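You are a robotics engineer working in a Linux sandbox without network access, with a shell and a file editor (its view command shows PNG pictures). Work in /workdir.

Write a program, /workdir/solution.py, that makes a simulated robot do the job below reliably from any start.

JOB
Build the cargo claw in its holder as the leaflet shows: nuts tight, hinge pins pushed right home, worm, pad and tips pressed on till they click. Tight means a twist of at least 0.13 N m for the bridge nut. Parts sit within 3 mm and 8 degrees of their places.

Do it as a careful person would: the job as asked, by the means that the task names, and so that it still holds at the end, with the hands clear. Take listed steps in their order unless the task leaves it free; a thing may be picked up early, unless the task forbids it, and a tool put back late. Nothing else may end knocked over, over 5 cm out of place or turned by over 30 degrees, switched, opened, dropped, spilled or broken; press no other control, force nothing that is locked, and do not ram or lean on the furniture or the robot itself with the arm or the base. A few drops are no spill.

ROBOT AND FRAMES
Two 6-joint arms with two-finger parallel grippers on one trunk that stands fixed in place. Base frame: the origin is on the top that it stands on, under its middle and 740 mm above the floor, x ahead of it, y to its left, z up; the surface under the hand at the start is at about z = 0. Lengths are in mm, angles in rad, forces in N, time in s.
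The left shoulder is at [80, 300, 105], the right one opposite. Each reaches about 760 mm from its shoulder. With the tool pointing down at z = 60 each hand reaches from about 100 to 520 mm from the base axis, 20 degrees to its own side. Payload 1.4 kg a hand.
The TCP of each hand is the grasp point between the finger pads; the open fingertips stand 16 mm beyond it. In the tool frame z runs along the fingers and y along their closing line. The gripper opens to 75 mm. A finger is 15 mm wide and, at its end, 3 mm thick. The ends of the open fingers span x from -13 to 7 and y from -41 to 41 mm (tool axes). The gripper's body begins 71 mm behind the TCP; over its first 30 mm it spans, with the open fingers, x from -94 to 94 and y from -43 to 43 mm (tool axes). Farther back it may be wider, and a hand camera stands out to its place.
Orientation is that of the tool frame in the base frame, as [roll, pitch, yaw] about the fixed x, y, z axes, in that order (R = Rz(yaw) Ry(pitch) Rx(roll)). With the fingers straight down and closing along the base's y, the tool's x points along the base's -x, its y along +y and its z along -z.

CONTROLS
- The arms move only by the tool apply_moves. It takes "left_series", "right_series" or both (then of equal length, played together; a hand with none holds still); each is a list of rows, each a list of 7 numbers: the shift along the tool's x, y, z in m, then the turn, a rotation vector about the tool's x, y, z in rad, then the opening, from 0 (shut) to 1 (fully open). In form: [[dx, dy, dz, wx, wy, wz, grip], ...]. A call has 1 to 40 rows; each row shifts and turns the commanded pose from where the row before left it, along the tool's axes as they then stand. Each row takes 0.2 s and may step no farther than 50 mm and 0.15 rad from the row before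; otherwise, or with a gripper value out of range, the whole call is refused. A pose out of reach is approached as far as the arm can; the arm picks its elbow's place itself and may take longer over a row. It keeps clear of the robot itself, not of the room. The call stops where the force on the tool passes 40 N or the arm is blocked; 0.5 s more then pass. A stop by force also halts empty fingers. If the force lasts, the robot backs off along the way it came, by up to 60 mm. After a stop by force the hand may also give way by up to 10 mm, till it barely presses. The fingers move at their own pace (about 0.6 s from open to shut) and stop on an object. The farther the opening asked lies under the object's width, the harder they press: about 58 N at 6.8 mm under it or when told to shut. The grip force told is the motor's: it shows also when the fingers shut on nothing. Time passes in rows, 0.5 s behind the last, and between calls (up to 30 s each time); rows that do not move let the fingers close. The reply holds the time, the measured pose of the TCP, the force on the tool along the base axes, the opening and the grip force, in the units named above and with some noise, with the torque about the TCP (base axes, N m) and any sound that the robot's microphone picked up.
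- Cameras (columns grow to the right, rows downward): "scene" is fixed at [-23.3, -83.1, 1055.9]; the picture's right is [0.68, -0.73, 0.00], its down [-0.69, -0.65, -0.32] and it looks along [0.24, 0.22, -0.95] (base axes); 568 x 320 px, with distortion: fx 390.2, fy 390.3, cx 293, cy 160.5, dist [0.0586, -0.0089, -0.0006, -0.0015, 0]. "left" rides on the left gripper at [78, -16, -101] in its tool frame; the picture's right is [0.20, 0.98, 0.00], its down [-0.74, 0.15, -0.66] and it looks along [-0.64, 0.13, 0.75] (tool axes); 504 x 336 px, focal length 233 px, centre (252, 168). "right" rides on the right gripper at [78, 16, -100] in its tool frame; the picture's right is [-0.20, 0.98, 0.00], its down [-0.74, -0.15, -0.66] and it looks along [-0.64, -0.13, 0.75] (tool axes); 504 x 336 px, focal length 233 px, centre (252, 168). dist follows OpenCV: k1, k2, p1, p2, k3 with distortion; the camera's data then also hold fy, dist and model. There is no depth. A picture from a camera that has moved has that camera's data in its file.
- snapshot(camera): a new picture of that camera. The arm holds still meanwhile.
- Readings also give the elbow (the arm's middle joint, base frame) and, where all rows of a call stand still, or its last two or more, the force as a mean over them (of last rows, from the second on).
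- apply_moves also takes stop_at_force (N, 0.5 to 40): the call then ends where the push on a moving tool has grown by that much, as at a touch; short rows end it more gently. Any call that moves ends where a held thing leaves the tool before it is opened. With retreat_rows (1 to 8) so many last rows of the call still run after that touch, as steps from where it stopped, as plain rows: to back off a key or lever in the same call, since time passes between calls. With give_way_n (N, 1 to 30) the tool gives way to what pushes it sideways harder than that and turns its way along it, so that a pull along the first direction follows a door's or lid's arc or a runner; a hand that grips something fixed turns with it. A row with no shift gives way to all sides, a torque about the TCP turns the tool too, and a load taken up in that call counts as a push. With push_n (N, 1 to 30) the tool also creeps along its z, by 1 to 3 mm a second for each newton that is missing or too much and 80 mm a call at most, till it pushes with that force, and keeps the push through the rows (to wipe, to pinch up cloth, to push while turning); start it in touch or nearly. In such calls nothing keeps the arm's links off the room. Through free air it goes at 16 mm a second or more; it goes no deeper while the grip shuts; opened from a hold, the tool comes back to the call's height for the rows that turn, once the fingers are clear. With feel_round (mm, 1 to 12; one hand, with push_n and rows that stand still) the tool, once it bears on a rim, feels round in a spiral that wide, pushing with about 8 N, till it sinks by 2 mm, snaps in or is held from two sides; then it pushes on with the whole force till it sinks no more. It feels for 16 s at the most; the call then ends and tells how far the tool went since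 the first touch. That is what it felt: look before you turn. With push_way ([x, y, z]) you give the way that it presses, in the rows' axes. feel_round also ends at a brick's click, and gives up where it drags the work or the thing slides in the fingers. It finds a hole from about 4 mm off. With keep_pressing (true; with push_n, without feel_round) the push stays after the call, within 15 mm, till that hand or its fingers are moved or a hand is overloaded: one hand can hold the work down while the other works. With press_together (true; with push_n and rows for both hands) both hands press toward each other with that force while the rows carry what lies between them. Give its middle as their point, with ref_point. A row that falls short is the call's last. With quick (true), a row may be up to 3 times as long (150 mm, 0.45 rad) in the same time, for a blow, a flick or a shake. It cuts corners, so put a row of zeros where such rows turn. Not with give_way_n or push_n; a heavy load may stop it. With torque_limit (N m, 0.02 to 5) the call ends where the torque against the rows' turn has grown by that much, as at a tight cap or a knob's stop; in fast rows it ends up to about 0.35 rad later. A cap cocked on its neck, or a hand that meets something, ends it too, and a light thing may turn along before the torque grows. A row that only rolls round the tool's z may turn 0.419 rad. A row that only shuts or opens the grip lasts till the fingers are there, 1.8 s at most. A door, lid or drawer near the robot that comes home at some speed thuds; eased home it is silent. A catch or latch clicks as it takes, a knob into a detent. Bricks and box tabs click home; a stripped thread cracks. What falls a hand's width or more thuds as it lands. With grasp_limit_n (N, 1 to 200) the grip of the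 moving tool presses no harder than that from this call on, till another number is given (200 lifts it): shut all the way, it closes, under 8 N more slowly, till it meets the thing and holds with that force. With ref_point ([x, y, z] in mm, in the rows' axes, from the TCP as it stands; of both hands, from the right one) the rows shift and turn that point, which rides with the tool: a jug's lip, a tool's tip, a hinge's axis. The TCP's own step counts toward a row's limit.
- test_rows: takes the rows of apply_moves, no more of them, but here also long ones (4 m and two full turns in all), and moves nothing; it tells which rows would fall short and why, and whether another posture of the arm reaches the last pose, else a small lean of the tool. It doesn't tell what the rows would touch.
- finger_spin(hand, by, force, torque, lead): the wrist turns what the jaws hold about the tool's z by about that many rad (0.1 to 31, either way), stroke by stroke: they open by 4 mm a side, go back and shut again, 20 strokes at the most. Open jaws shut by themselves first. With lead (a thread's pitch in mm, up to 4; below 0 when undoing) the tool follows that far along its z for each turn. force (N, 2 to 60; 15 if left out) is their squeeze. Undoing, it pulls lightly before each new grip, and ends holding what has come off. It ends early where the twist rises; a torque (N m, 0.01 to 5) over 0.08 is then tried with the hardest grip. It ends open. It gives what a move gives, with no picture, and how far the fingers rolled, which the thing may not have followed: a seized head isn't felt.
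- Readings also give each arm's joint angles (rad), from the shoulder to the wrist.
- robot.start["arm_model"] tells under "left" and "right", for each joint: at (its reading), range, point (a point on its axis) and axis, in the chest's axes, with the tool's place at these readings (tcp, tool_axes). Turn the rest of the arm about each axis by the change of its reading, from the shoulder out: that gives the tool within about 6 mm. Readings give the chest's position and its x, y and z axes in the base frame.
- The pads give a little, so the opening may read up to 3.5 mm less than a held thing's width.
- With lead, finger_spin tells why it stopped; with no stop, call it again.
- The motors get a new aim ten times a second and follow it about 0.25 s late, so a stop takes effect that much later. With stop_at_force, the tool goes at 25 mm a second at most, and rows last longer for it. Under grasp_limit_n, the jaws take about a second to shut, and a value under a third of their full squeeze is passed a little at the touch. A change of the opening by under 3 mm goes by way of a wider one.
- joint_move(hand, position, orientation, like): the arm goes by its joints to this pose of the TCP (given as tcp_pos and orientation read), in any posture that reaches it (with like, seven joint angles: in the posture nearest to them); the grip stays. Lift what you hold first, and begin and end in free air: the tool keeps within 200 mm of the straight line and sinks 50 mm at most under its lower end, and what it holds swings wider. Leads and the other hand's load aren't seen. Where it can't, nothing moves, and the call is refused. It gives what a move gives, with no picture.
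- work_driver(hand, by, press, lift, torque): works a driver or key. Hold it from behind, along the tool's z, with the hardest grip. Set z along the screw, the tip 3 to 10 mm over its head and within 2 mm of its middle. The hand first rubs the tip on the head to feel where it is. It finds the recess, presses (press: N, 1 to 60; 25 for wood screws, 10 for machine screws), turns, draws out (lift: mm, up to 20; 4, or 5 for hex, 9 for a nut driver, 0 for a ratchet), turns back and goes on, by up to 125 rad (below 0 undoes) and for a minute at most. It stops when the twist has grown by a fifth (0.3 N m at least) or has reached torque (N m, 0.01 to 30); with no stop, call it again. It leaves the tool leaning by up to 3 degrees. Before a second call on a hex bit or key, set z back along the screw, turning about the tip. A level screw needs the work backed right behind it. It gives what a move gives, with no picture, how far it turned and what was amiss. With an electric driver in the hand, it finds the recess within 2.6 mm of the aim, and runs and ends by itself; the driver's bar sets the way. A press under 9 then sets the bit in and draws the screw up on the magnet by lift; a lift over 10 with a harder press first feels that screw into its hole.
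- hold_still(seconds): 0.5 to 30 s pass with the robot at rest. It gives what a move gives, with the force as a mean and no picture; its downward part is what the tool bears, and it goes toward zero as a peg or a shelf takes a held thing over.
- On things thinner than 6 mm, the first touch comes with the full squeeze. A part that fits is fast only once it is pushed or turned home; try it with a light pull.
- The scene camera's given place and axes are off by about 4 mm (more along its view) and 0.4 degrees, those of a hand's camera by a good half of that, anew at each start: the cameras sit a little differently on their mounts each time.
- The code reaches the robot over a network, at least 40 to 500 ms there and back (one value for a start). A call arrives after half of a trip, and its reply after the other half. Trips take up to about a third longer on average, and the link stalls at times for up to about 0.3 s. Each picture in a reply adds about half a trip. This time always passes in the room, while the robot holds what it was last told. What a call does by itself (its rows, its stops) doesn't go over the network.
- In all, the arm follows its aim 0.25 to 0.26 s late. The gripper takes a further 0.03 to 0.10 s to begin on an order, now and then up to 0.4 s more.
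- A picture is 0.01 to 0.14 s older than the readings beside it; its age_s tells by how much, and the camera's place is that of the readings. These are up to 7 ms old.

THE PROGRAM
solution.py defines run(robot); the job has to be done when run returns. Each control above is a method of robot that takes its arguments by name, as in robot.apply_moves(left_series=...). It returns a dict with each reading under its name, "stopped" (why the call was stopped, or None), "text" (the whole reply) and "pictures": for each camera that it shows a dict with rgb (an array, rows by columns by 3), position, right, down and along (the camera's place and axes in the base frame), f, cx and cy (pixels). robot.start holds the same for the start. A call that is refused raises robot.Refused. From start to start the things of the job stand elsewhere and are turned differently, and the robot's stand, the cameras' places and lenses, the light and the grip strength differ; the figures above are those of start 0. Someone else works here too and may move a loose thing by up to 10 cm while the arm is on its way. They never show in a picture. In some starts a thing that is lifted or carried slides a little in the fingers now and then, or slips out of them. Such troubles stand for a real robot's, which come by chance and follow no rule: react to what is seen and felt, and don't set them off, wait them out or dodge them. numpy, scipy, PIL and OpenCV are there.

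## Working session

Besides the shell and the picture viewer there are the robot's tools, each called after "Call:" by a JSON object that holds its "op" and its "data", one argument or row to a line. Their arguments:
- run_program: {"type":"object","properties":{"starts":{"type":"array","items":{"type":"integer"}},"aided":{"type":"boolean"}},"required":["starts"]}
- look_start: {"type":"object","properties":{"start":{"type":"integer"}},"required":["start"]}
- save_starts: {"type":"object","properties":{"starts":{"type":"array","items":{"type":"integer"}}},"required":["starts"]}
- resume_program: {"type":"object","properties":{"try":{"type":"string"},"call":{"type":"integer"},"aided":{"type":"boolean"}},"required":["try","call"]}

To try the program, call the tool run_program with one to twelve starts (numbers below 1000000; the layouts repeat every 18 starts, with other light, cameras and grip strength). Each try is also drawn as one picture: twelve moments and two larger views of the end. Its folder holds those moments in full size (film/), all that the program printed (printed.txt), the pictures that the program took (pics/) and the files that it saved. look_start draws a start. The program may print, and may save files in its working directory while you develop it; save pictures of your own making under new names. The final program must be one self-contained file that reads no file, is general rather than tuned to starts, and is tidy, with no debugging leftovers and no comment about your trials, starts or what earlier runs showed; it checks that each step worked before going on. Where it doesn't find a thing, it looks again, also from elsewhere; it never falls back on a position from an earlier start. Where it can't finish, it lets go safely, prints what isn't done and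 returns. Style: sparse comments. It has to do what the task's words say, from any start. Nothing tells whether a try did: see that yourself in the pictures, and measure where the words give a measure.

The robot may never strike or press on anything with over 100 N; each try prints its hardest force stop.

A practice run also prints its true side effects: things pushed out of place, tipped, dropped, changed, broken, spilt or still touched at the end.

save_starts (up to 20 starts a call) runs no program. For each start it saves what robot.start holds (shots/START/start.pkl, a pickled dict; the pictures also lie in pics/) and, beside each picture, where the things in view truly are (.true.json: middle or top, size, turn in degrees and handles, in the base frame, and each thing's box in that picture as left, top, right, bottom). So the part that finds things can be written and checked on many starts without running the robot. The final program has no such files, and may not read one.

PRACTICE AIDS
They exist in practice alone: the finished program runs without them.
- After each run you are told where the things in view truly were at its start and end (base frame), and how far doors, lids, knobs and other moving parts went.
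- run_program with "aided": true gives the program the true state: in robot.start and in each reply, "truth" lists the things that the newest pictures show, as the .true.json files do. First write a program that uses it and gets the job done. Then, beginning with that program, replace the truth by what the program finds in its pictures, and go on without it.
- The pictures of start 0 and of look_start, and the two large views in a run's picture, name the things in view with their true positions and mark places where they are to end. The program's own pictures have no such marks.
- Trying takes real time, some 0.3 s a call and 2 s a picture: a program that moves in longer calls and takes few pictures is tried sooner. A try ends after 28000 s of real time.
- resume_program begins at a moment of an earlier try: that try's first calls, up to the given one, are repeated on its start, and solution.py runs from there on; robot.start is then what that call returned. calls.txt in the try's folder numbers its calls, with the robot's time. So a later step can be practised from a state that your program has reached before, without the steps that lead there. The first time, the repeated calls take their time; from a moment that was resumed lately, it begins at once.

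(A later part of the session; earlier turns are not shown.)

```bash
cd /workdir; cat src/h_bench.py src/e_parts.py
```

```text
# ---------------------------------------------------------------- looking about

STANCES = np.array([turn_z(way) @ turn_y(-tilt) @ pointing(roll - way, 0) for tilt in (0, 15, 30, 45, 60)
                    for way in range(0, 360, 30 if tilt else 360) for roll in range(0, 360, 20)])
CELLS = np.moveaxis(np.mgrid[0:900:10, -1000:1000:10, 0:1][..., 0], 0, -1) + np.array([5.0, 5, 0])
NEAR, AJAR = 430, 12


class Bench:
    """The two arms, and what they know of the table."""

    def __init__(self, robot):
        self.robot, self.belief, self.rng = robot, Belief(), np.random.default_rng(1)
        self.arms = [Arm(robot, name, self.belief) for name in ("left", "right")]
        self.things, self.ghosts, self.active, self.hands, self.sought = [], [], None, self.arms, PARTS
        self.seen, self.table, self.wood = np.zeros((3, *CELLS.shape[:2]), bool)
        sides = [arm.tool()[1, 3] for arm in self.arms]
        self.ends = [min(sides[1] - 90, -NEAR), max(sides[0] + 90, NEAR)]

    def all(self, kind):
        return [thing for thing in self.things if thing.kind is kind]

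    def loose(self, kind):
        return [thing for thing in self.all(kind) if thing.parent is None]

    def surroundings(self):
        """Solids that stand for the trunk, the arms' feet and all that has not been seen to be bare table."""
        solids = [rod(53, 0, 60), rod(42, 0, 105), box(-300, 24, -24, 24, 0, 1000)]
        solids += [rod(52, 0, 150, *arm.link.base[:2]) for arm in self.arms]
        solids += [box(-300, 900, -1000, self.ends[0], 0, 1000), box(-300, 900, self.ends[1], 1000, 0, 1000)]
        if not (self.all(HOLDER) and self.all(RACK)):
            solids.append(box(150, NEAR, -1000, 1000, 0, 112))
        elif len(self.all(FINGER)) < FINGER.count:
            solids.append(apply(self.all(RACK)[0].pose(), box(-36, 36, -98, 98, 0, 112)))
        free = self.table | (CELLS[..., 0] < NEAR)
        for thing in self.things:
            if thing.parent is None:
                V = apply(thing.pose(), thing.shape.V)[:, 1::-1] - CELLS[0, 0, 1::-1]
                free |= grown(cv2.fillConvexPoly(np.uint8(free) * 0, cv2.convexHull(np.int32(V / 10 + 0.5)), 1), 2)
        free = grown(grown(free, 4), -4)
        fronts = 10 * np.argmin(np.vstack([free[:, ::2] & free[:, 1::2], np.zeros(100, bool)]), axis=0)
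        # Behind the holder stands the leaflet, which leans back.
        edges = {y: (x, any(abs(y - holder.centre()[1]) < 220 for holder in self.all(HOLDER)))
                 for x, y in zip(fronts, range(-1000, 1000, 20))}
        for (x, leans), rows in itertools.groupby(edges, edges.get):
            rows = list(rows)
            steps = [(x + 0.55 * z, z + 20) for z in range(0, 241, 15)] if leans else [(x, 255)]
            solids += [box(front, 900, rows[0], rows[-1] + 20, 0, top) for front, top in steps]
        return solids

    def terrain(self, arm, without=None, coming=()):
        """What an arm must keep clear of, less one thing and with some (kind, pose) that are not there yet.
        Ghosts mark where parts that are being looked for were last seen."""
        items = [(thing.kind, thing.pose()) for thing in self.things if thing not in (without, arm.held)]
        items += [*coming, *self.ghosts]
        solids = [apply(T, V) for kind, T in items if kind is not FINGER for V, _ in kind.shape.solids]
        other = self.arms[arm is self.arms[0]]
        q = self.parked(other)
        links = other.link.points(q)[1:, None] + rod(45, -45, 0)[::3]
        solids += [apply(other.tool(q), hand_points(AJAR)), links.reshape(-1, 3)]
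        return Terrain(self.surroundings() + solids, [T for kind, T in items if kind is FINGER])

    def load_points(self, arm, width):
        points = hand_points(width)[::2]
        return np.vstack([points, apply(arm.held.local(), arm.held.kind.points)]) if arm.held else points

    def parked(self, arm):
        return np.array([0.15 * np.sign(arm.link.base[1]), -0.45, 1.25, 1.6, 0, 0])

    def use(self, arm):
        """Parks the arm that worked last, if it is not this one."""
        if self.active not in (None, arm):
            self.travel(self.active, self.parked(self.active), AJAR)
        if arm not in (None, self.active):
            arm.sync(arm.q)
        self.active = arm

    def travel(self, arm, goal, opening=None):
        self.use(arm)
        terrain, points = self.terrain(arm), self.load_points(arm, max(arm.width, opening or 0))
        legs = terrain.route(arm, goal, points, self.rng)
        if not legs:
            # The hand may stand closer to something than a route is allowed to come.
            back = arm.line(moved(arm.tool(), 20 * unit(UP - arm.tool()[:3, 2])))
            if arm.link.room(back).min() > -0.03 and terrain.around(arm, arm.q[None], points)[0] < 5:
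                arm.follow(back, 35)
            legs = terrain.route(arm, goal, points, self.rng)
        if not legs:
            raise Setback("there is no free way")
        log("  travel", arm.name, [float(c) for _, c in legs])  #dev
        for k, (q, clear) in enumerate(legs):
            late = k == 0 and len(legs) > 1 and clear < 20
            if not arm.follow([q], np.interp(clear, [2.5, 20], [70, 220]), None if late else opening, 0):
                raise Setback("the arm was stopped on its way")
        arm.sync(arm.aim)

    def wake(self):
        """Raises both hands, and lets each camera learn its mount from the sight of its jaws."""
        for arm in self.arms:
            rise = arm.link.solve(moved(arm.link.pose(arm.q), 70 * UP))
            parked = self.parked(arm)
            arm.follow([arm.within_limits(rise), np.r_[rise[0], parked[1:]]], rest=0)
            arm.follow([parked], rest=4)
            for opening in (arm.WIDEST, 40, AJAR):
                arm.wait(2, opening)
                View(arm, self.things).measure_jaws()

    def look(self, arm):
        """Takes a picture and learns what it shows of the table."""
        view = View(arm, self.things)
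        view.study(self.sought)
        eye = view.arm.camera()[0]
        P = apply(inv(eye), CELLS.reshape(-1, 3)).reshape(CELLS.shape)
        uv, covered, far = view.pic.project(P), view.covered(), norm(P, axis=2)
        shown = view.pic.inside(uv) & (P[..., 2] > 0) & (far < 1.75 * eye[2, 3])
        u, v = np.round(uv[shown]).astype(int).T
        self.table[shown] |= ~covered[v, u] & (view.pic.tints[v, u] == 0)
        self.wood[shown] |= grown(RACK.key[view.pic.tints] & ~covered, -2)[v, u]
        if view.sure() or not self.all(HOLDER):
            plain = ~grown(view.covered(()), 12)[v, u] & view.pic.inside(uv[shown], 18)
            self.seen[shown] |= plain & (far[shown] < 470) & (far[shown] > 1.05 * eye[2, 3])
        rows = CELLS[0, self.table[:60].sum(0) > 8, 1].tolist()
        self.ends = [min([self.ends[0], *rows]), max([self.ends[1], *rows])]
        return view

    def look_at(self, point, distance, arms=None, unlike=()):
        """Looks at a point from above, if possible not from the directions in unlike. Returns the view, or None."""
        choices = []
        for arm in arms or self.hands:
            spot = apply(arm.lens, distance * unit([0, -0.32, 1]))
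            poses = frame(STANCES[:, :3, :3], point - STANCES[:, :3, :3] @ spot)
            Q = arm.joints_for(poses)
            keep = arm.link.room(Q) > 0.08
            keep[keep] = self.terrain(arm).around(arm, Q[keep], self.load_points(arm, arm.width), 3) >= 20
            for q, eye in zip(Q[keep], poses[keep] @ arm.lens):
                sight = unit(point - eye[:3, 3])
                cost = (angle(sight, -UP) / 30) ** 2 + 0.5 * norm((q - arm.q) * [1, 1, 1, 1, 1, 0.5]) + abs(q[4]) / 2
                cost += 1.5 * (arm is not self.active) + sum(max(0, 4 - angle(sight, old) / 10) for old in unlike)
                choices.append((cost, arm, q, sight))
        if not choices:
            return None
        _, arm, q, sight = min(choices, key=lambda choice: choice[0])
        try:
            self.travel(arm, q, None if arm.held else AJAR)
        except Setback as setback:  #dev
            log("NOVIEW", setback)  #dev
            return None  #dev
        except Setback:
            return None
        view = self.look(arm)
        view.sight = sight
        return view

    def views_over(self, centre, looks=40):
        """Views of the unseen table, outward from centre."""
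        reach, off = np.min([norm(CELLS - arm.link.base, axis=2) for arm in self.hands], 0), norm((CELLS - centre)[..., :2], axis=2)
        within = (reach < 640) & (reach > 90) & (norm(CELLS, axis=2) > 60) & (CELLS[..., 0] < 640) & (off < 700)
        prior = within / (1 + (off / 300) ** 2) * np.where(abs(CELLS[..., 0] - 270) < 190, 1, 0.2)
        aimed = np.zeros_like(self.seen)
        while looks:
            wanted = ~self.seen * (CELLS[..., 1] > self.ends[0] - 60) * (CELLS[..., 1] < self.ends[1] + 60)
            wanted = prior * (wanted + 30 * self.wood * (not self.all(RACK)))
            gain = cv2.GaussianBlur(wanted, (0, 0), 8, borderType=cv2.BORDER_CONSTANT) * (wanted > 0) * ~aimed
            if gain.max() < 0.002:
                return
            spot = CELLS.reshape(-1, 3)[gain.argmax()]
            aimed |= norm(CELLS - spot, axis=2) < 60
            view = next(self.views_round(spot, (310, 400, 230)), None)
            log("search", spot, bool(view), "%.3f" % gain.max(), len(self.things))  #dev
            if view:
                looks -= 1
                yield view

    def views_round(self, point, distances, arms=None):
        """Views of a point from one side after another."""
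        sights = []
        for distance in distances:
            if view := self.look_at(point, distance, arms, sights):
                sights.append(view.sight)
                yield view

    def look_for(self, kinds, views):
        """Takes views until all things of some kinds are known. Tells whether they are."""
        return any(all(len(self.all(kind)) >= kind.count for kind in kinds) for _ in itertools.chain([None], views))

    def survey(self):
        """Finds the holder and the rack, gauges both arms on the holder, then finds the parts."""
        self.seen[:] = False
        if not self.look_for((HOLDER, RACK), self.views_over(np.array([300.0, 0, 0]))):
            raise Setback("the holder or the rack was not found")
        self.seen[:] = False
        self.holder, self.rack = self.all(HOLDER)[0], self.all(RACK)[0]
        self.hands = [arm for arm in sorted(self.arms, key=lambda arm: arm is not self.active)
                      if len(list(self.views_round(self.holder.centre(), (200, 260, 200), [arm]))) > 1]
        self.look_for([FINGER], self.views_round(self.rack.centre(), (290, 250, 330, 290)))
        self.look_for(PARTS, self.views_over(self.holder.centre()))

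    def examine(self, first):
        """Looks at the patch of a glimpse from several sides, and adds the part that lies there, if any."""
        kind, spot, glimpses = first.kind, first.spot.copy(), []
        for count, view in enumerate(self.views_round(spot, (210, 170, 170, 200, 180, 260))):
            glimpse = Glimpse(view, kind, self.things)
            if glimpse.focus([first] + glimpses):
                glimpses.append(glimpse)
                spot[:] = meeting([first] + glimpses)
            log("  glimpse #%d" % (len(RECORD) - 1), len(glimpses), spot)  #dev
            if len(glimpses) == 3 or count - len(glimpses) > 2 * bool(glimpses):
                break
        rating, W = fallen_pose(kind, glimpses) if len(glimpses) > 1 else (0, None)
        if rating > 0.55 and len(self.all(kind)) < kind.count:
            on_foot = kind.stands(W) and apply(W, kind.shape.V)[:, 2].min() < 4.5
            W = kind.stood(W) if on_foot else W
            self.things.append(Thing(self.belief, kind, W, lying(kind, W, 2, 3) if on_foot else kind.about_middle(1.2, 3)))
            log("FOUND %.0f" % self.robot.clock, kind.name, "%.2f" % rating, on_foot, apply(W, kind.middle), W[:3, 2], W[:3, 0], tell(self, self.things[-1]))  #dev

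    def inspections(self, kind, near):
        """Looks over the table, outward from near, and examines each patch that may be a part of a kind."""
        tried = []
        for view in itertools.chain(self.views_round(near * [1, 1, 0], (280, 330)), self.views_over(near, 16)):
            glimpse = Glimpse(view, kind, self.things)
            for spot in sorted(glimpse.spots(), key=lambda spot: norm(spot - near)):
                cell = tuple(np.clip((spot - CELLS[0, 0])[:2] / 10, 0, np.subtract(CELLS.shape[:2], 1)).astype(int))
                on_table = spot[0] < NEAR or grown(self.table, 3)[cell]
                on_robot = min(norm((spot - base)[:2]) for base in (0, *(arm.link.base for arm in self.arms))) < 72
                log("  spot #%d" % (len(RECORD) - 1), spot, on_table, on_robot)  #dev
                if on_table and not on_robot and len(tried) < 10 and all(norm(spot - old) > 30 for old in tried):
                    tried.append(spot)
                    glimpse.spot = spot
                    self.examine(glimpse)
                    yield
            yield

    def recover(self, kind, near):
        """Looks for missing parts, however they may lie."""
        self.seen[:], self.sought = False, ()
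        try:
            self.look_for([kind], self.inspections(kind, near))
        finally:
            self.sought = PARTS
# ---------------------------------------------------------------- what the things look like

STUD, HINGE, PIN_HEAD = 26.92, (46.02, 0, 63.6), 24
CLEVISES = [turn_z(45 + 90 * k) for k in range(4)]
SLOT_STEP = 58
SLOTS = [shift(0, SLOT_STEP * (k - 1.5), 10) for k in range(4)]


def holder_solids():
    solids = [(box(-80, 80, -80, 80, 0, 10, 8.6), "plate"), (box(-51.55, 51.55, -51.55, 51.55, 10, 14.65, 4), "grey"),
              (box(-10.66, 10.66, -13.76, -10.91, 14.65, 34.65), "grey"),
              (box(-10.66, 10.66, 31.39, 33.17, 14.65, 34.65), "grey")]
    for s in (-1, 1):
        solids += [(rod(5.12, 14.65, 77, s * STUD), "post"),
                   (lathe((2.64, 77), (2.64, 96.65), (1.64, 98.65), x=s * STUD), "bright"),
                   (box(s * 10.66, s * 13.68, -13.76, 33.17, 14.65, 34.65), "grey")]
    cheek = [(32.97, 14.65), (58.77, 14.65), (58.77, 70.8), (55.92, 73.65), (35.82, 73.65), (32.97, 70.8)]
    for k, clevis in enumerate(CLEVISES):
        solids += placed(turn_z(90 * k), [(box(52.75, 61.31, -15.24, 15.24, 10, 19.3), "black")])
        solids += placed(clevis, [
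            (slab(cheek, 6.19, 12.85), "grey"), (slab(cheek, -12.85, -6.19), "grey"),
            (box(32.97, 58.77, -6.19, 6.19, 14.65, 51.6), "grey"), (box(56.9, 58.77, -6.19, 6.19, 51.6, 57.5), "grey"),
            (box(32.97, 35.7, -6.19, 6.19, 51.6, 57.5), "grey"),
            (slab(circle(5.08, HINGE[0], HINGE[2]), -12.9, -12), "brass"),
            (slab(circle(2.26, HINGE[0], HINGE[2]), -12.95, -12), "hole")])
    return solids


def servo_solids():
    body = [(box(-9.8, 9.8, -10.1, 30.3, z0, z1), m)
            for z0, z1, m in ((0, 9.25, "black"), (9.25, 26.15, "purple"), (26.15, 37.2, "black"))]
    flanges = [(box(-8.7, 8.7, y0, y1, 26.45, 29), "black") for y0, y1 in ((-17.35, -10.1), (30.3, 37.55))]
    return body + flanges + [(lathe((2.7, 37.2), (2.7, 43), (1.7, 44)), "brass")]


def bridge_solids():
    solids = [(rod(11.5, 0, 11.65), "blue"), (lathe((3.5, 11.65), (3.5, 17), (2.5, 18)), "steel"),
              (box(-STUD, STUD, -3.35, 3.35, 0, 11.2), "blue")]
    for x in (-STUD, STUD):
        solids += [(rod(6.35, 0, 11.45, x), "blue"), (rod(2.4, 10, 11.5, x), "hole")]
    return solids


def pin_solids():
    rims = [(4.2 + 1.5 * np.sin(a), 1.5 * np.sin(a) + 0.02, 1.5 - 1.5 * np.cos(a)) for a in rad(np.linspace(0, 90, 5))]
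    head = loft(*[(rect(-half, half, -half, half, r), z) for half, r, inset in rims for z in (inset - PIN_HEAD, -inset)])
    return placed(turn_y(90), [(head, "orange"), (lathe((2.1, 0), (2.1, 22), (1.1, 23.2)), "steel")])


def finger_solids():
    outlines = ([(-32.6, 8), (-9.6, 8), (-9.6, 24.9), (-30.6, 24.9)], [(-9.6, 0), (9.6, 0), (9.6, 24.9), (-9.6, 24.9)],
                [(-9.6, 24.9), (9.6, 24.9), (29.6, 58.3), (15.6, 58.3)],
                [(15.6, 58.3), (29.6, 58.3), (11.3, 91), (-2, 91), (-2, 88)])
    return [(slab(outline, -6.1, 6.1), "white") for outline in outlines] + [(box(0.8, 9, -4, 4, 91, 101), "white")]


def rack_solids():
    cheeks = [(box(-13.7, 13.7, side * 6.5, side * 12.2, 0, 14.75), "wood") for side in (-1, 1)]
    return [(box(-40, 40, -115, 115, 0, 10, 4), "wood")] + [s for slot in SLOTS for s in placed(slot, cheeks)]


WORM_SOLIDS = [(lathe((9.6, 0), (11.7, 4.2), (11.7, 17.8), (9.75, 21.4)), "cream"),
               (lathe((3.35, 21.4), (3.35, 30.5), (2.3, 32)), "steel")]
BUSH_SOLIDS = [(rod(7.65, 0, 10), "brass"), (rod(4.1, -0.05, 10.05), "hole")]
NUT_SOLIDS = [(rod(4.5, 0, 4.5), "mirror"), (rod(8.45, 4.5, 13.9), "mirror"), (rod(8.45, 13.9, 14), "bright"),
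              (rod(2.46, -0.05, 14.05), "hole")]
PAD_SOLIDS = [(lathe((10.8, 0), (11.05, 12.7), (8, 16)), "black")]
TIP_SOLIDS = [(loft((square(7.35), 0), (square(7.55), 16.3), (square(6.1), 20)), "red")]


def jaw_solids(side):
    """One jaw, with its pad at y = 0."""
    layers = [(rect(back, front, side * inner, side * outer), z) for z, back, front, inner, outer in (
        (14, -3.74, 5.95, -0.24, 2.62), (8, -11.36, 5.41, 0.06, 4.05), (0, -19.78, 5.47, 0.46, 5.46),
        (-11.92, -30.6, 5.57, 1.06, 7.45), (-49.72, -62, 5.86, 2.95, 23), (-70, -94, 5.9, 3, 23))]
    return [(loft(a, b), "jaw") for a, b in zip(layers, layers[1:])]


JAWS = {side: Shape(jaw_solids(side)) for side in (-1, 1)}
PALM = Shape([(box(-90, 14, -43, 43, -100, -56), "jaw")])
HAND_BODY = surface([
    (box(-94, 6, -43, 43, -84, -70), "jaw"), (rod(33, -205, -78, -44), "jaw"),
    (box(70, 102, -33, 33, -125, -93), "jaw"), (box(-16, 80, -22, 22, -138, -116), "jaw")], 10)
JAW_POINTS = {side: np.vstack([surface(JAWS[side].solids, 4.5), box(-3, 5.9, 0, 2.6 * side, 15.9, 16)]) for side in JAWS}
PINCH = np.array([0.5, 0, 10])
TABLE = 0.6


def hand_points(width):
    return np.vstack([HAND_BODY] + [JAW_POINTS[s] + [0, s * width / 2, 0] for s in JAWS])


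def pointing(heading, lean):
    """A tool that points down with its jaws' slopes toward heading, and leans that way."""
    return turn_z(heading) @ turn_y(180 - lean)


def grips(width, points, headings=(0,), cost=0.0):
    """Tool poses in a part's frame, each with the part's width there and a cost."""
    return [(shift(*point) @ pointing(heading, lean) @ shift(*-PINCH), width,
             cost + 0.2 * k + ((lean - 10) / 35) ** 2 + (max(lean - 28, 0) / 12) ** 2)
            for k, point in enumerate(points) for heading in headings for lean in range(-45, 51, 5)]


def side_grips(width, points, headings=(0,), slant=0):
    """Grips from the side and from below, for a part that has fallen over; shallow, to clear the table."""
    depth = lambda lean: shift(*-PINCH) @ shift(z=-2 - 3 * abs(np.sin(rad(2 * lean))))
    return [(shift(*point) @ turn_y(slant) @ pointing(heading, lean) @ depth(lean), width, 8 + 0.5 * k)
            for k, point in enumerate(points) for heading in headings for lean in range(45, 316, 10)]


def folds(n, turn=turn_z):
    return [turn(360 * k / n) for k in range(n)]


def resting(T, points):
    """A pose moved up or down until the lowest of some points is on the table."""
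    return moved(T, UP * (TABLE - apply(T, points)[:, 2].min()))


class Kind:
    """A sort of thing: its shape and leading tints, the turns that leave it the same, and its grips."""

    def __init__(self, name, solids, key, turns, holds=(), count=1, headings=range(0, 360, 20), side=turn_y(90)):
        self.name, self.shape, self.key, self.count = name, Shape(solids), tint_set(key), count
        self.turns, self.round = np.array(turns), len(turns) > 4
        self.middle = (self.shape.V.min(0) + self.shape.V.max(0)) / 2
        self.radius = norm(self.shape.V - self.middle, axis=1).max()
        self.upright, self.side = (resting(np.eye(4), self.shape.V) if holds else np.eye(4)), resting(side, self.shape.V)
        self.period = 360 / len([turn for turn in turns if turn[2, 2] > 0.99])
        self.rests = [turn_z(heading) @ self.upright for heading in headings if heading < self.period]
        if holds:
            self.grips, self.widths, self.costs = (np.array(column) for column in zip(*filter(self.fits, holds)))
            self.points = surface(solids, 4)

    def fits(self, hold):
        """Whether the hand touches the part with its pads alone, there and on its way in."""
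        T, width, _ = hold
        places = (T, width + 2), (T, width + 8), (T @ shift(z=-7), width + 4), (T @ shift(z=-14), width + 4)
        return all(self.shape.distances(apply(U, hand_points(gap)), 1.0).min() > 0 for U, gap in places)

    def stands(self, T):
        return (T @ self.turns)[:, 2, 2].max() > 0.985

    def stood(self, T):
        """The pose on the table into which a part settles that is nearly upright at T."""
        T = T @ self.turns[(T @ self.turns)[:, 2, 2].argmax()]
        level = turn_z(yaw_of(T)) @ self.upright
        return moved(level, (apply(T, self.middle) - apply(level, self.middle)) * [1, 1, 0])

    def about_middle(self, mm, deg):
        """Covariance of a pose that is unsure in every way that shows."""
        A = adjoint(shift(*self.middle))
        return A @ spread(mm, [deg, deg, 0.01 if self.round else deg]) @ A.T


HOLDER = Kind("holder", holder_solids(), "dark", folds(1), headings=range(-40, 41, 10))
RACK = Kind("rack", rack_solids(), "wood brass", folds(2), headings=range(0, 180, 10))
SERVO = Kind("servo", servo_solids(), "dark purple", folds(1),
             grips(20, [(0, y, 34) for y in (10, 15, 5, 0, 20)], (90, 270)) + grips(40.6, [(0, 10.1, 38.8)], (0, 180), 2.5)
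             + side_grips(40.6, [(0, 10.1, 13), (0, 10.1, 7), (-4, 10.1, 37), (4, 10.1, 37)], (0, 180))
             + side_grips(20, [(0, 22, 28), (0, -2, 28), (0, 10, 8)], (90, 270)))
WORM = Kind("worm", WORM_SOLIDS, "light", folds(24), grips(23.4, [(0, 0, 13), (0, 0, 17)]) + side_grips(23.4, [(0, 0, 13)]))
BUSH = Kind("bush", BUSH_SOLIDS, "brass", folds(24), grips(15.6, [(0, 0, 9.5)]) + side_grips(15.6, [(0, 0, 7)]))
BRIDGE = Kind("bridge", bridge_solids(), "blue", folds(2),
              grips(23.2, [(0, 0, 9.8)]) + grips(66.7, [(0, 0, 9.8)], (90,), 5)
              + side_grips(23.2, [(0, 0, 7)]) + side_grips(65.8, [(0, y, 7) for y in (0, -4, 4)], (90, 79, 101)), side=turn_x(90))
NUT = Kind("nut", NUT_SOLIDS, "light", folds(24), grips(17, [(0, 0, 12)]) + side_grips(17, [(0, 0, 10)]), 2)
PAD = Kind("pad", PAD_SOLIDS, "dark", folds(24), grips(22, [(0, 0, 10)]) + side_grips(22, [(0, 0, 9)]))
FINGER = Kind("finger", finger_solids(), "light", folds(1),
              grips(12, [(11, 0, 42), (17, 0, 51), (21, 0, 60), (15, 0, 71), (9, 0, 82)], (0, 180))
              + side_grips(12, [(11, 0, 42), (15, 0, 71), (-15, 0, 17)], (0, 180))
              + side_grips(12.2, [(16.5, 0, 69), (12.5, 0, 76)], (90, 270), -30)
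              + side_grips(14, [(9.5, 0, 39), (14, 0, 45.5)], (90, 270), 34), 4, headings=(), side=turn_x(90))
PIN = Kind("pin", pin_solids(), "orange brass", folds(4, turn_x),
           grips(11.8, [(x, 0, 3.8) for x in (-14, -18, -21)], (0, 180)) + grips(11.8, [(-2.5, 0, 3.8)], (0, 180), 3)
           + grips(47.4, [(-0.4, 0, 3)], (90, 270), 6), 4)
TIP = Kind("tip", TIP_SOLIDS, "red", folds(4), grips(15, [(0, 0, 11)]) + side_grips(20, [(0, 0, 10)], (90,), 90)
           + side_grips(15, [(x, 0, z) for x in (0, 4) for z in (11, 16, 5)]), 4)
PARTS = [SERVO, WORM, BUSH, BRIDGE, NUT, PAD, FINGER, PIN, TIP]
```

```bash
cd /workdir; ./lg 021_start19 "MOVE 118" 110 "nudge|travel" | cut -c1-220
```

```text
MOVE 118 servo right 7.7 104 -518 23 -> 324 -364 27 lean 20 0 15 34 0 0 26.4 
 #25 servo:0.6/4.0 
 #26 servo:0.6/3.3 
 closing -0.3 -0.2 0.0 0.4 -0.2 -0.1 true 103 -516 22 yaw 142.0 z 0.0 44.0 
 closed 19.0 54.4 -0.4 0.3 1.6 
 #27 servo:0.6/2.3 -2.9 -0.3 36.0 
 carry 6.5 -0.1 0.0 1.5 1.5 0.3 1.4 58 10.0 0 0 27.4 
 #28 servo:0.5/2.1 holder:0.6/2.5 -3.2 -0.2 36.4 
 #29 servo:0.5/5.1 holder:0.7/0.7 -3.4 -0.0 36.9 
 align 0.6 1.0 11.3 0 0 0.5 -0.4 0.0 -0.6 -0.7 -0.7 0 
 align -0.1 0.9 8.8 0 0 0.6 -0.5 -0.6 -0.5 -0.9 0 0.4 
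 align -0.1 0.8 9.0 0 0 0.7 -0.4 -0.6 -0.5 0.9 -0.4 -0.2 
 align -0.2 0.4 9.1 0 0 0.8 -0.3 -0.6 -0.5 0.4 -0.2 -1.2 
 aligned 144 0 -0.2 0.4 9.1 true 326 -354 61 yaw 90.0 z 38.0 83.0 
 advance 0 23.1 0 0 0 35.3 -0.5 10.9 -1.5 5.2 -2.1 30.3 
 pressed False -0.5 0.3 7.5 -1.7 -0.7 5.4 False
 pressed False 0.0 0.5 7.5 -0.4 -0.8 4.2 False
 #30 servo:0.5/4.5 holder:0.6/2.0 -4.0 0.2 37.0 
 bearing -0.3 0.4 6.6 0.3 1.0 0.7 6.1 602.9 true 325 -354 56 yaw 88.0 z 34.0 78.0 
 learnt -0.1 1.4 7.5 
 align -0.1 1.4 7.5 0 -0.2 0.2 0.3 -0.2 0.9 -0.4 -0.8 4.2 
 #31 servo:0.5/3.7 holder:0.6/1.3 -3.2 0.5 36 
 align 0.2 -0.2 10.7 0 -0.2 0.9 0.5 0.3 0.3 0.3 0.2 -0.6 
 aligned 149 1 0.2 -0.2 10.7 true 325 -356 59 yaw 89.0 z 37.0 81.0 
 advance 0 29.3 0 0 0 44 -0.1 18 -1.8 2.5 0.3 28.3 
 pressed False 0.6 -1.3 7.6 -0.5 -1.1 4.8 False
 pressed False -0.0 -0.8 7.1 -1.1 -0.8 3.2 False
 #32 servo:0.5/2.9 holder:0.6/1.8 -2.8 0.7 35.9 
 bearing 0.2 -0.2 6.5 0.3 0.8 0.4 7.7 770.2 true 326 -356 55 yaw 88.0 z 33.0 77.0 
 learnt 0.4 0.2 7.2 
 align 0.4 0.2 7.2 -0.2 -0.5 0.5 0.3 0 1.3 -1.1 -0.8 3.2 
 #33 servo:0.4/2.2 holder:0.6/1.9 -2.5 0.8 35.2 
 align 0.2 -0.4 11.4 -0.2 -0.2 0.8 0.3 0.4 -0.5 1.2 -0.2 -0.8 
 aligned 154 2 0.2 -0.4 11.4 true 325 -357 59 yaw 90.0 z 37.0 81.0 
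 advance 0 31.9 0 0 0 46.9 2.6 32.2 0.1 -1.1 0 40.5 
 pressed True 0.1 -0.0 3 -1 -0.6 0.1 False
 pressed True 1.0 -0.0 1.0 2.1 0.1 -1.1 False
 check 0.2 0.3 12.7
 #34 servo:0.2/3.1! holder:0.6/3.2 
 released 161 servo False 0 0 0 0 0 0 true 326 -357 36 yaw 89.0 z 14.0 58.0 
CHECKPOINT 117 161.0 cpu 17
DONE 161 servo
MOVE 161 worm right 2.7 389 -630 17 -> 324 -364 52 lean 20 0 0 13 0 0 35.4 
 #35 worm:0.6/0.8 
 #36 worm:0.6/1.7 
 DESYNC
 closing 0.2 -0.6 0.4 0 0.6 -0.3 true 384 -634 16 yaw -25.0 z 0.0 32.0 
 closed 21.6 54.5 -0.5 -0.4 0.6 
 #37 worm:0.5/1.6 4.4 0.0 12.6 
 carry 1.3 -0.3 -0.0 1.7 1.2 -0.2 -0.5 31.5 10.0 0 0 35.1 
 #38 worm:0.5/2.8 holder:0.7/3.1 servo:0.5/3.0 4.7 -0.0 12.3 
 #39 worm:0.6/3.1 holder:0.6/2.6 servo:0.4/3.5 4.8 -0.0 12.3 
 align 0.1 -2.1 9.7 0 0 0.1 0.5 0.0 -1.0 -0.5 -0.2 -0.5 
 align 0.2 -0.5 9.5 0 0 0.9 -0.1 -0.1 0.4 -0.5 -0.1 0.8 
 aligned 194 0 0.2 -0.5 9.5 true 325 -369 77 yaw 81.0 z 61.0 93.0 
 advance 0 30.3 0 0 -8.5 -38.1 -1.5 32 0.4 1.2 -5.2 -34.3 
 pressed True -0.9 -1.1 0.9 0.2 0.7 0.2 False
 pressed False 1.1 -2.1 2.7 0.4 -0.5 9.4 False
 pressed False 1.6 -2.1 3.2 0.5 0.1 12.1 False
 pressed False 2.4 -2.8 4.0 -0.6 -0.1 17.8 False
 pressed True 1.4 -2.1 1.4 -0.4 0.5 21 False
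 pressed False 1.4 -1.8 1.2 -0.4 0.3 23.9 False
 #40 worm:0.6/2.3 holder:0.6/2.2 servo:0.5/3.1 5.0 -0.1 12.1 
 bearing -0.7 -1.7 -0.0 1.0 0.2 0.6 72.9 4.1 true 325 -369 68 yaw 82.0 z 51.0 84.0 
 learnt -0.0 -1.4 -0.3 
 align -0.0 -1.4 -0.3 0.2 0 0.3 -0.2 -1.6 -1.3 -0.4 0.3 23.9 
 #41 worm:0.5/1.9 holder:0.6/1.7 servo:0.4/2.5 4.6 -0.0 12.6 
 align -0.2 -0.7 9.5 0.2 0 0.7 -0.3 -0.1 2.3 0.6 -0.1 -0.4 
 align 0.0 -1.0 9.6 0.2 0 0.6 -0.1 -0.1 1.7 -0.2 -0.3 0.5 
 align 0.1 -0.6 9.2 0.2 0 0.8 -0.2 -0.1 1.6 -0.2 0.3 0.4 
 aligned 208 1 0.1 -0.6 9.2 true 325 -369 77 yaw 78.0 z 61.0 93.0 
 advance 0 29.4 0 0 -8.3 -37.3 -2.3 25.5 -2.3 4.1 -13.4 -39 
 pressed True -0.1 -0.1 3.2 0.1 0.9 0.9 False
 pressed True -0.1 -0.7 0.1 1.1 0.4 1.3 False
 pressed False 2.5 -1.6 2.6 1.2 -0.1 10.5 False
 pressed False 2.8 -1.5 3.4 0.3 0.7 14.6 False
 pressed False 3.3 -1.7 4.2 -0.3 0.6 19.3 False
 pressed True 1.3 -1.7 0.7 0.3 0.1 21.4 False
 pressed False 0.9 -2.1 0.3 -0.5 -0.2 22.1 False
 #42 worm:0.6/2.9 holder:0.6/2.4 servo:0.5/3.1 4.7 -0.1 12.5 
 hidden 0.5 0.9
 bearing -0.3 -1.2 -0.2 0.6 0.2 0.4 108.7 1.7 true 324 -369 68 yaw 80.0 z 52.0 84.0 
 learnt -0.1 -1.1 -0.3 
 align -0.1 -1.1 -0.3 0.5 0 0.6 -0.0 0.1 -0.2 -0.5 -0.2 22.1 
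 #43 worm:0.4/1.9 holder:0.7/1.8 servo:0.4/2.6 4.6 -0.0 12.7 
 align -0.5 -0.1 8.5 0.5 0 0.6 -0.2 1.4 3.4 0.2 0.3 -0.5 
 align 0.2 -0.6 8.8 0.7 -0.2 0.9 0.2 1.7 1.1 -0.3 0.2 -0.6 
 aligned 223 2 0.2 -0.6 8.8 true 324 -368 76 yaw 76.0 z 60.0 93.0 
 advance 0 27.9 0 0 -8 -35.4 -1.4 30.5 -1.3 2.7 -11 -36.8 
 pressed True -0.4 -0.4 1.2 -0.9 0.4 0.6 False
 pressed False 1.2 -1.3 2.2 1.3 0.4 9.1 False
 pressed False 1.3 -1.9 2.9 -0.3 -0.2 13.6 False
 pressed False 2.8 -1.4 4.5 0.9 0.4 19.1 False
 pressed True 0.4 -0.7 0.7 1 0.1 21.1 False
 pressed False 0.4 -1.2 0.4 0 0.4 22.8 False
 #44 worm:0.6/2.6 holder:0.6/2.2 servo:0.5/1.5 4.7 -0.1 12.6 
 hidden 0.5 0.9
 bearing -1.2 -0.7 -0.3 0.5 0.2 0.3 120.4 1.6 true 323 -369 68 yaw 81.0 z 51.0 84.0 
 learnt -0.7 -0.5 -0.4 
 align -0.7 -0.5 -0.4 0.7 0 0.4 0.1 0.1 -1.0 0 0.4 22.8 
 #45 worm:0.5/2.5 holder:0.6/1.1 servo:0.5/2.5 4.4 -0.1 13 
 align 0.5 -0.2 8.6 0.7 0 0.9 0.3 1.9 0.2 -0.3 -1.3 0.5 
 align 0.6 0.1 8.8 0.7 0 0.9 0.3 1.9 0.4 -0.8 0 -0.7 
 align 0.7 0.5 8.7 0.7 0 0.9 0.3 1.9 0.2 0.4 -1 0.1 
 aligned 236 3 0.7 0.5 8.7 true 324 -369 77 yaw 79.0 z 60.0 93.0 
 advance 0 27.5 0 0 -7.7 -34.9 -0.8 25.8 -3.1 4.2 -7.6 -35.4 
 pressed True 0.4 0.3 2.8 0.9 -0.3 1.1 False
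 pressed True 0.2 1.2 0.5 -1.4 0.3 3.4 False
 pressed False 1.6 0.5 1.8 0.8 -0.1 7.6 False
 pressed False 1.9 -0.0 2.6 -0.3 0.1 12.8 False
```

```bash
cd /workdir; cat src/f_world.py; grep -n -i "servo" runs/021_start19/log.txt | head -20 | cut -c1-200
```

```text
# ---------------------------------------------------------------- where the things are

WIDE, NARROW = 14, 7


def lying(kind, T, mm, deg, sink=0.01):
    """Covariance of a thing that rests at T and is unsure in its place and heading alone."""
    A = adjoint(frame(T[:3, :3].T))
    return A @ spread([mm, mm, sink], [0.01, 0.01, 0.01 if kind.round and abs(T[2, 2]) > 0.9 else deg]) @ A.T


class Thing:
    """A shape with an uncertain pose on the table, on another thing or in a hand."""

    def __init__(self, belief, kind, T, cov):
        self.belief, self.kind, self.block = belief, kind, belief.add(0, 0)
        self.shape, self.middle, self.radius = kind.shape, kind.middle, kind.radius
        self.seat = self.width = self.hold = self.grip = self.exit = None
        self.score, self.shown, self.suspect, self.gap = 1, 0, False, WIDE
        self.put(None, T, cov)

    def put(self, parent, T, cov):
        self.parent, self.origin = parent, T
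        self.belief.reset(self.block, cov)

    def local(self):
        return self.origin @ twist(self.belief.x[self.block])

    def place(self):
        """The pose, and its world twist per change of the belief."""
        W, G = self.parent.place() if self.parent else (np.eye(4), np.zeros((6, len(self.belief.x))))
        W = W @ self.local()
        G[:, self.block] = adjoint(W)
        return W, G

    def centre(self):
        return apply(self.pose(), self.middle)

    def pose(self):
        if self.parent is None:
            return self.local()
        return (self.parent.tool() if isinstance(self.parent, Arm) else self.parent.pose()) @ self.local()


class View:
    """A fresh picture of a hand camera, in which things can be measured."""

    def __init__(self, arm, things, pic=None):
        self.arm, self.things, self.belief = arm, things, arm.belief
        self.pic = pic or arm.snapshot()
        FITS.clear()  #dev

    def hand(self):
        T = inv(self.arm.lens_pose())
        return [(PALM, T)] + [(JAWS[s], T @ shift(0, s * self.arm.width / 2)) for s in JAWS]

    def others(self, thing, T):
        """The hand, and the things that lie before or behind the one at T."""
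        eye, items = inv(self.arm.camera()[0]), self.hand()
        P = apply(T, thing.middle)
        for other in self.things:
            if other is not thing:
                U = eye @ other.pose()
                Q = apply(U, other.middle)
                if rad(angle(P, Q)) < 1.2 * (thing.radius / norm(P) + other.radius / norm(Q)) + 0.05:
                    items.append((other.shape, U))
        return items

    def blur(self, thing, T):
        """Covariance of what a model's flaws make of a fitted pose; depth is the least sure."""
        P = apply(T, thing.middle)
        along, scale = T[:3, :3].T @ unit(P), norm(P) / self.pic.f
        cov = spread(0.15 * scale + 0.03, np.degrees(0.2 * scale / thing.radius))
        cov[:3, :3] += np.outer(along, along) * ((0.8 if thing.kind in PARTS else 0.12) * scale * norm(P) / thing.radius) ** 2
        A = adjoint(shift(*thing.middle))
        return A @ cov @ A.T

    def haze(self, part, T):
        """Covariance for what one picture hardly tells of a small part: its distance, and its tilt toward the camera."""
        P, A, cov = apply(T, part.middle), adjoint(shift(*part.middle)), np.zeros((6, 6))
        along = np.outer(*[unit(P) @ T[:3, :3]] * 2)
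        cov[:3, :3], cov[3:, 3:] = along * (norm(P) / 12) ** 2, (np.eye(3) - along) * (2.5 * norm(P) / self.pic.f / part.radius) ** 2
        return A @ cov @ A.T

    def fit(self, thing, slack=0):
        """Fits a thing about where it is believed to be, give or take a further covariance."""
        (C, eye), (W, G) = self.arm.camera(), thing.place()
        H, T = adjoint(inv(W)) @ (G - eye), inv(C) @ W
        cov, P = H @ self.belief.P @ H.T + self.blur(thing, T) + slack, apply(T, thing.middle)
        J = (np.eye(3) - np.outer(unit(P), unit(P))) @ T[:3, :3] @ np.c_[np.eye(3), -skew(thing.middle)]
        reach = 3 * np.sqrt(np.linalg.eigvalsh(J @ cov @ J.T)[-1]) * self.pic.f / max(P[2], 30)
        step = self.pic.spacing(thing, T)
        if reach > 5:
            fit = search_fit(self.pic, thing.shape, T, cov, self.others(thing, T), min(reach, 60), step=step)
        else:
            fit = Fit(self.pic, thing.shape, T, cov, self.others(thing, T), step=step)
        fit.H, fit.change = H, untwist(inv(T) @ fit.T)
        fit.before = cov + self.haze(thing, T) * (thing.kind in PARTS)
        fit.shown, fit.tinted, _, _, fit.bare = self.likeness(thing.kind, fit.T, self.others(thing, fit.T))
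        fit.alike = fit.count > 15 and (fit.tinted > 0.5 or (fit.score > 0.55 and fit.bare < 0.35))
        return fit

    def take(self, fit):
        """Learns from a fit; the less so, the farther the linear model has had to stretch."""
        stretch = min(0.3, 2 * norm(fit.change[3:]) + norm(fit.change[:3]) / 300)
        after = inv(inv(fit.before) + fit.info)
        self.belief.absorb(fit.H, fit.before, after @ np.linalg.solve(fit.cov, fit.change), after + stretch ** 2 * (fit.before - after))
        return stretch

    def measure(self, thing, score=0.45, surprise=6.0, again=True):
        """Fits a thing and, if the fit is good, learns from it."""
        fit = self.fit(thing)
        fit.good = fit.alike and fit.score > score and fit.surprise < surprise
        if again: FITS.append((thing, fit))  #dev
        if fit.good and self.take(fit) > 0.08 and again:
            self.measure(thing, score, surprise, False)
        return fit

    def take_bearings(self, thing):
        """Measures a fixed thing. Where that is not as expected, the arm has given way."""
        fit = self.measure(thing, surprise=3.5)
        if fit.alike and not fit.good:
            self.belief.loosen(self.arm.drift, np.diag((2.5 * self.arm.DRIFT) ** 2))
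            self.belief.loosen(self.arm.flex, np.diag(self.arm.FLEX ** 2))
            self.measure(thing, 0.48, 5)

    def measure_jaws(self):
        """Learns from the sight of the jaws' blades how the camera sits on the hand."""
        blades = Shape([s for side in JAWS for s in placed(shift(0, side * self.arm.width / 2), JAWS[side].solids[:4])])
        T, H = inv(self.arm.lens_pose()), np.zeros((6, len(self.belief.x)))
        H[:, self.arm.mount] = -adjoint(inv(T))
        cov = H @ self.belief.P @ H.T + spread(0.15, 0.1)
        fit = search_fit(self.pic, blades, T, cov, [(PALM, T)], 14)
        if fit.score > 0.45 and fit.surprise < 6:
            self.belief.absorb(H, cov, untwist(inv(T) @ fit.T), fit.cov)
        return fit

    def sees(self, thing, margin=0):
        P = apply(inv(self.arm.camera()[0]) @ thing.pose(), thing.middle)
        return 40 < P[2] and norm(P) < 560 and self.pic.inside(self.pic.project(P), -margin * thing.radius * self.pic.f / P[2])

    def covered(self, things=None):
        """The pixels that the hand and the known things account for."""
        eye, mask = inv(self.arm.camera()[0]), np.zeros(self.pic.rgb.shape[:2], np.uint8)
        for shape, T in self.hand() + [(thing.shape, eye @ thing.pose()) for thing in (self.things if things is None else things)]:
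            for V, _ in shape.solids:
                P = apply(T, V)
                if P[:, 2].min() > 20:
                    cv2.fillConvexPoly(mask, cv2.convexHull(np.round(self.pic.project(P)).astype(np.int32)), 1)
        return grown(mask, 2)

    def likeness(self, kind, T, others=(), covered=None):
        """How much of a thing at T is in sight, how much of that has its tints, how much of its surroundings
        is table, the middle of its leading tints, and how much of its place is table."""
        P = apply(T, kind.shape.V)
        grid = self.pic.window(P)
        if grid.size < 18 or P[:, 2].min() < 20:
            return 0, 0, 0, None, 0
        rays, (u, v) = self.pic.rays(grid.reshape(-1, 2)), np.moveaxis(grid, -1, 0)
        depth, solid, _ = kind.shape.cast(T, rays)
        body, material = np.isfinite(depth).reshape(u.shape), kind.shape.material[solid].reshape(u.shape)
        plain = (first_hits(others, rays)[0] >= depth).reshape(u.shape) if covered is None else ~covered[v, u]
        tint, core, ring = self.pic.tints[v, u], grown(body, -1) & plain, grown(body, 3) & ~grown(body, 1) & plain
        leading = body & plain & (SHOWS[material] & kind.key).any(-1) & ~SHOWS[material, 0]
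        if not core.any() or not leading.any():
            return 0, 0, 0, None, 0
        shown = (body & plain).sum() / body.sum() * self.pic.inside(self.pic.project(P), 0).mean()
        clean, bare = (tint[ring] == 0).sum() / (ring.sum() + 1), (tint[core] == 0).mean()
        return shown, SHOWS[material, tint][core].mean(), clean, grid[leading].mean(0), bare

    def ground(self, uv, height):
        """The point at some height that a pixel shows."""
        C = self.arm.camera()[0]
        ray = C[:3, :3] @ self.pic.rays(np.asarray(uv, float))
        return C[:3, 3] + ray * (height - C[2, 3]) / min(ray[2], -0.05)

    def patches(self, kind, covered):
        """Middles of the unexplained patches that have a kind's tints and about its size."""
        mask = grown(grown(kind.key[self.pic.tints] & ~covered, -1), 1)
        _, _, boxes, middles = cv2.connectedComponentsWithStats(mask.astype(np.uint8))
        eye = self.arm.camera()[0][:3, 3]
        for (_, _, width, height, area), uv in zip(boxes[1:], middles[1:]):
            spot = self.ground(uv, 10)
            scale = norm(spot - eye) / self.pic.f / norm(self.pic.rays(uv))
            if norm(spot - eye) < min(520, 2 * eye[2]) and spot[0] > -40 and area > 15:
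                if 0.3 < np.sqrt(area) * scale / kind.radius and max(width, height) * scale / kind.radius < 3.6:
                    yield uv

    def doubt(self, W):
        """Covariance of the camera's pose, as it shows in a thing at W."""
        H = adjoint(inv(W)) @ self.arm.camera()[1]
        return H @ self.belief.P @ H.T

    def guesses(self, kind, uv, covered):
        """The best fits of a kind, in any of its ways of lying, to the patch at uv."""
        C, rough = self.arm.camera()[0], []
        for rest in kind.rests:
            middle = apply(rest, kind.middle)
            W = moved(rest, self.ground(uv, middle[2]) - middle)
            for last in (False, False, True)[kind in PARTS:]:
                shown, tinted, clean, at, _ = self.likeness(kind, inv(C) @ W, covered=covered)
                if at is not None and not last:
                    W = moved(W, self.ground(uv, middle[2]) - self.ground(at, middle[2]))
            rough.append((tinted * clean * (shown > 0.4), W))
        for rating, W in sorted(rough, key=lambda pair: -pair[0])[:3]:
            if rating > 0.3:
                probe, T = Thing(Belief(), kind, W, 0), inv(C) @ W
                cov = lying(kind, W, 3 + kind.radius / 6, 10, 1) + self.doubt(W)
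                fit = search_fit(self.pic, kind.shape, T, cov, self.others(probe, T), 5 + kind.radius / 6, step=self.pic.spacing(probe, T))
                shown, tinted, clean = self.likeness(kind, fit.T, covered=covered)[:3]
                if shown > 0.6 and fit.count > 18 and fit.score > 0.55 and fit.score * tinted * clean > (0.5 if kind in PARTS else 0.36):
                    found, middle = C @ fit.T, apply(W, kind.middle)
                    turn = rot(UP * rotvec(found[:3, :3] @ W[:3, :3].T)) @ W[:3, :3]
                    spot = self.ground(self.pic.project(apply(fit.T, kind.middle)), middle[2])
                    yield fit.score * tinted * clean, kind, frame(turn, spot - turn @ kind.middle)

    def adopt(self, kind, W):
        """Adds a thing at W if the picture bears it out."""
        thing = Thing(self.belief, kind, W, lying(kind, W, 15, 5))
        if self.measure(thing, 0.55, 4.5).good:
            self.things[:] = [old for old in self.things
                              if old.parent or norm(old.centre() - thing.centre()) > 0.5 * min(kind.radius, old.radius)]
            self.things.append(thing)

    def discover(self, kinds, near=None):
        covered, eye = self.covered(), inv(self.arm.camera()[0])
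        found = [guess for kind in kinds for uv in self.patches(kind, covered)
                 if near is None or norm(self.ground(uv, 10) - near) < 640 for guess in self.guesses(kind, uv, covered)]
        taken = []
        for _, kind, W in sorted(found, key=lambda guess: -guess[0]):
            P = apply(eye @ W, kind.middle)
            if all(rad(angle(P, other)) > 0.8 * radius / norm(other) for other, radius in taken):
                taken.append((P, kind.radius))
                self.adopt(kind, W)

    def count_slots(self, rack):
        """A rack that was partly hidden is easily mistaken by one slot; moves it along if it then fits better."""
        origin, ratings = rack.origin, {}
        for step in (0, -SLOT_STEP, SLOT_STEP):
            rack.origin = origin @ shift(0, step)
            fit = self.fit(rack, spread([0.5, 1, 0.01], 0.1) * bool(step))
            ratings[step] = fit.score * fit.tinted * fit.alike - 0.06 * bool(step)
        log("  slots", np.round(list(ratings.values()), 2))  #dev
        rack.origin = origin @ shift(0, max(ratings, key=ratings.get))

    def discover_fingers(self, rack):
        if self.sees(rack) and sum(thing.kind is FINGER for thing in self.things) < FINGER.count:
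            self.count_slots(rack)
        for slot in SLOTS:
            poses = rack.pose() @ slot @ RACK.turns
            probes = [Thing(self.belief, FINGER, W, lying(FINGER, W, 1.5, 1.5, 0.2) + spread(0.01, 1)) for W in poses
                      if not any(old.kind is FINGER and norm(old.pose()[:3, 3] - W[:3, 3]) < 20 for old in self.things)]
            fits = [(self.fit(probe), probe) for probe in probes if self.sees(probe)]
            fit, probe = max(fits, key=lambda pair: pair[0].score * pair[0].tinted, default=(None, None))
            if fit and fit.shown > 0.6 and fit.score > 0.5 and fit.tinted > 0.7:
                self.take(fit)
                self.things.append(probe)

    def study(self, kinds):
        """Measures the known things in sight, forgets loose ones that are gone, and adds new ones of some kinds."""
        for thing in sorted(self.things, key=lambda thing: -thing.radius):
            if thing.parent is None and self.sees(thing, thing.kind not in PARTS) and (thing.kind not in PARTS or self.sure()):
                fit = self.measure(thing)
                if thing.kind in PARTS and not fit.good and fit.shown > 0.75 and fit.bare > 0.5:
                    self.things.remove(thing)
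        for kind in (HOLDER, RACK):
            if not any(thing.kind is kind for thing in self.things):
                self.discover([kind])
        for thing in list(self.things):
            if thing.kind is RACK and self.sure():
                self.discover_fingers(thing)
            if thing.kind is HOLDER and self.sure():
                self.discover(kinds, thing.centre())

    def sure(self):
        """Whether the camera's tilt is known well enough to tell small things apart by their places."""
        return np.trace(self.doubt(np.eye(4))[3:5, 3:5]) < rad(1.2) ** 2
42:MOVE 118 servo right 7.7 [ 104. -518.   23.] -> [ 324. -364.   27.] lean 20 [ 0. 15. 34.] [ 0.    0.   26.49]
44:    #25 servo:0.61/4.0 
45:    #26 servo:0.65/3.3 
49:    #27 servo:0.60/2.3 [-2.97 -0.38 36.02]
52:    #28 servo:0.53/2.1 holder:0.68/2.5 [-3.24 -0.27 36.41]
53:    #29 servo:0.50/5.1 holder:0.70/0.7 [-3.46 -0.05 36.92]
65:    #30 servo:0.57/4.5 holder:0.69/2.0 [-4.01  0.27 37.08]
70:    #31 servo:0.50/3.7 holder:0.69/1.3 [-3.26  0.59 36.  ]
76:    #32 servo:0.56/2.9 holder:0.69/1.8 [-2.87  0.7  35.99]
81:    #33 servo:0.48/2.2 holder:0.69/1.9 [-2.56  0.87 35.21]
88:    #34 servo:0.28/3.1! holder:0.68/3.2 
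89:  released 161 servo False [0. 0. 0. 0. 0. 0.] ['true [ 326. -357.   36.] yaw 89.0 z [14.0, 58.0]']
91:DONE 161 servo
106:    #38 worm:0.56/2.8 holder:0.70/3.1 servo:0.50/3.0 [ 4.71 -0.02 12.37]
107:    #39 worm:0.64/3.1 holder:0.68/2.6 servo:0.49/3.5 [ 4.89 -0.07 12.3 ]
119:    #40 worm:0.63/2.3 holder:0.67/2.2 servo:0.52/3.1 [ 5.02 -0.1  12.16]
124:    #41 worm:0.59/1.9 holder:0.69/1.7 servo:0.49/2.5 [ 4.61 -0.08 12.67]
139:    #42 worm:0.63/2.9 holder:0.67/2.4 servo:0.53/3.1 [ 4.75 -0.11 12.54]
145:    #43 worm:0.48/1.9 holder:0.70/1.8 servo:0.46/2.6 [ 4.61 -0.08 12.7 ]
157:    #44 worm:0.65/2.6 holder:0.65/2.2 servo:0.53/1.5 [ 4.75 -0.11 12.62]
```

```bash
cd /workdir; cat v.py z.py; python v.py 021_start19 25,25p,26,27,28,34p 90; ls v
```

```text
"v.py run idx,idx,.. [zoom]: pictures with fitted outlines about the held part"
from lib import *
d=glob.glob('runs/'+sys.argv[1])[0]; R=pickle.load(open(d+'/rec.pkl','rb')); r0=float(sys.argv[3]) if len(sys.argv)>3 else 70; ims=[]
for i in sys.argv[2].split(','):
    plain=i.endswith('p'); i=int(i.rstrip('p')); r=R[i]; pic=pic_of(r); F=r.get('fits',[])
    F0=[f for f in F if f[0]!='holder']
    c=pic.project(apply(F0[0][1],KINDS[F0[0][0]].middle)) if F0 and r0<160 else pic.centre
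    im=draw(pic,[] if plain else [(f[3],f[4]) for f in F],190/r0,(c[0]-r0,c[1]-r0,2*r0,2*r0))[:378,:378].copy() if r0<160 else draw(pic,[] if plain else [(f[3],f[4]) for f in F],1.5)
    cv2.putText(im,str(i),(5,20),0,0.7,(0,0,255),2); ims.append(im)
n=min(len(ims),4 if r0<160 else 2)
while len(ims)%n: ims.append(0*ims[0])
cv2.imwrite('v/a.png',np.vstack([np.hstack(ims[k:k+n]) for k in range(0,len(ims),n)]))
"z.py run idx,.. x0 y0 w h zoom"
from lib import *
d=glob.glob('runs/'+sys.argv[1])[0]; R=pickle.load(open(d+'/rec.pkl','rb')); x0,y0,w,h,k=map(float,sys.argv[3:8]); ims=[]
for i in sys.argv[2].split(','):
    plain=i.endswith('p'); i=int(i.rstrip('p')); r=R[i]; pic=pic_of(r); F=r.get('fits',[])
    im=draw(pic,[] if plain else [(f[3],f[4]) for f in F],k,(x0,y0,w,h),0.55); cv2.putText(im,str(i),(5,20),0,0.7,(0,0,255),2); ims.append(im)
cv2.imwrite('v/a.png',np.hstack(ims))
a.png
b.png
c.png
```

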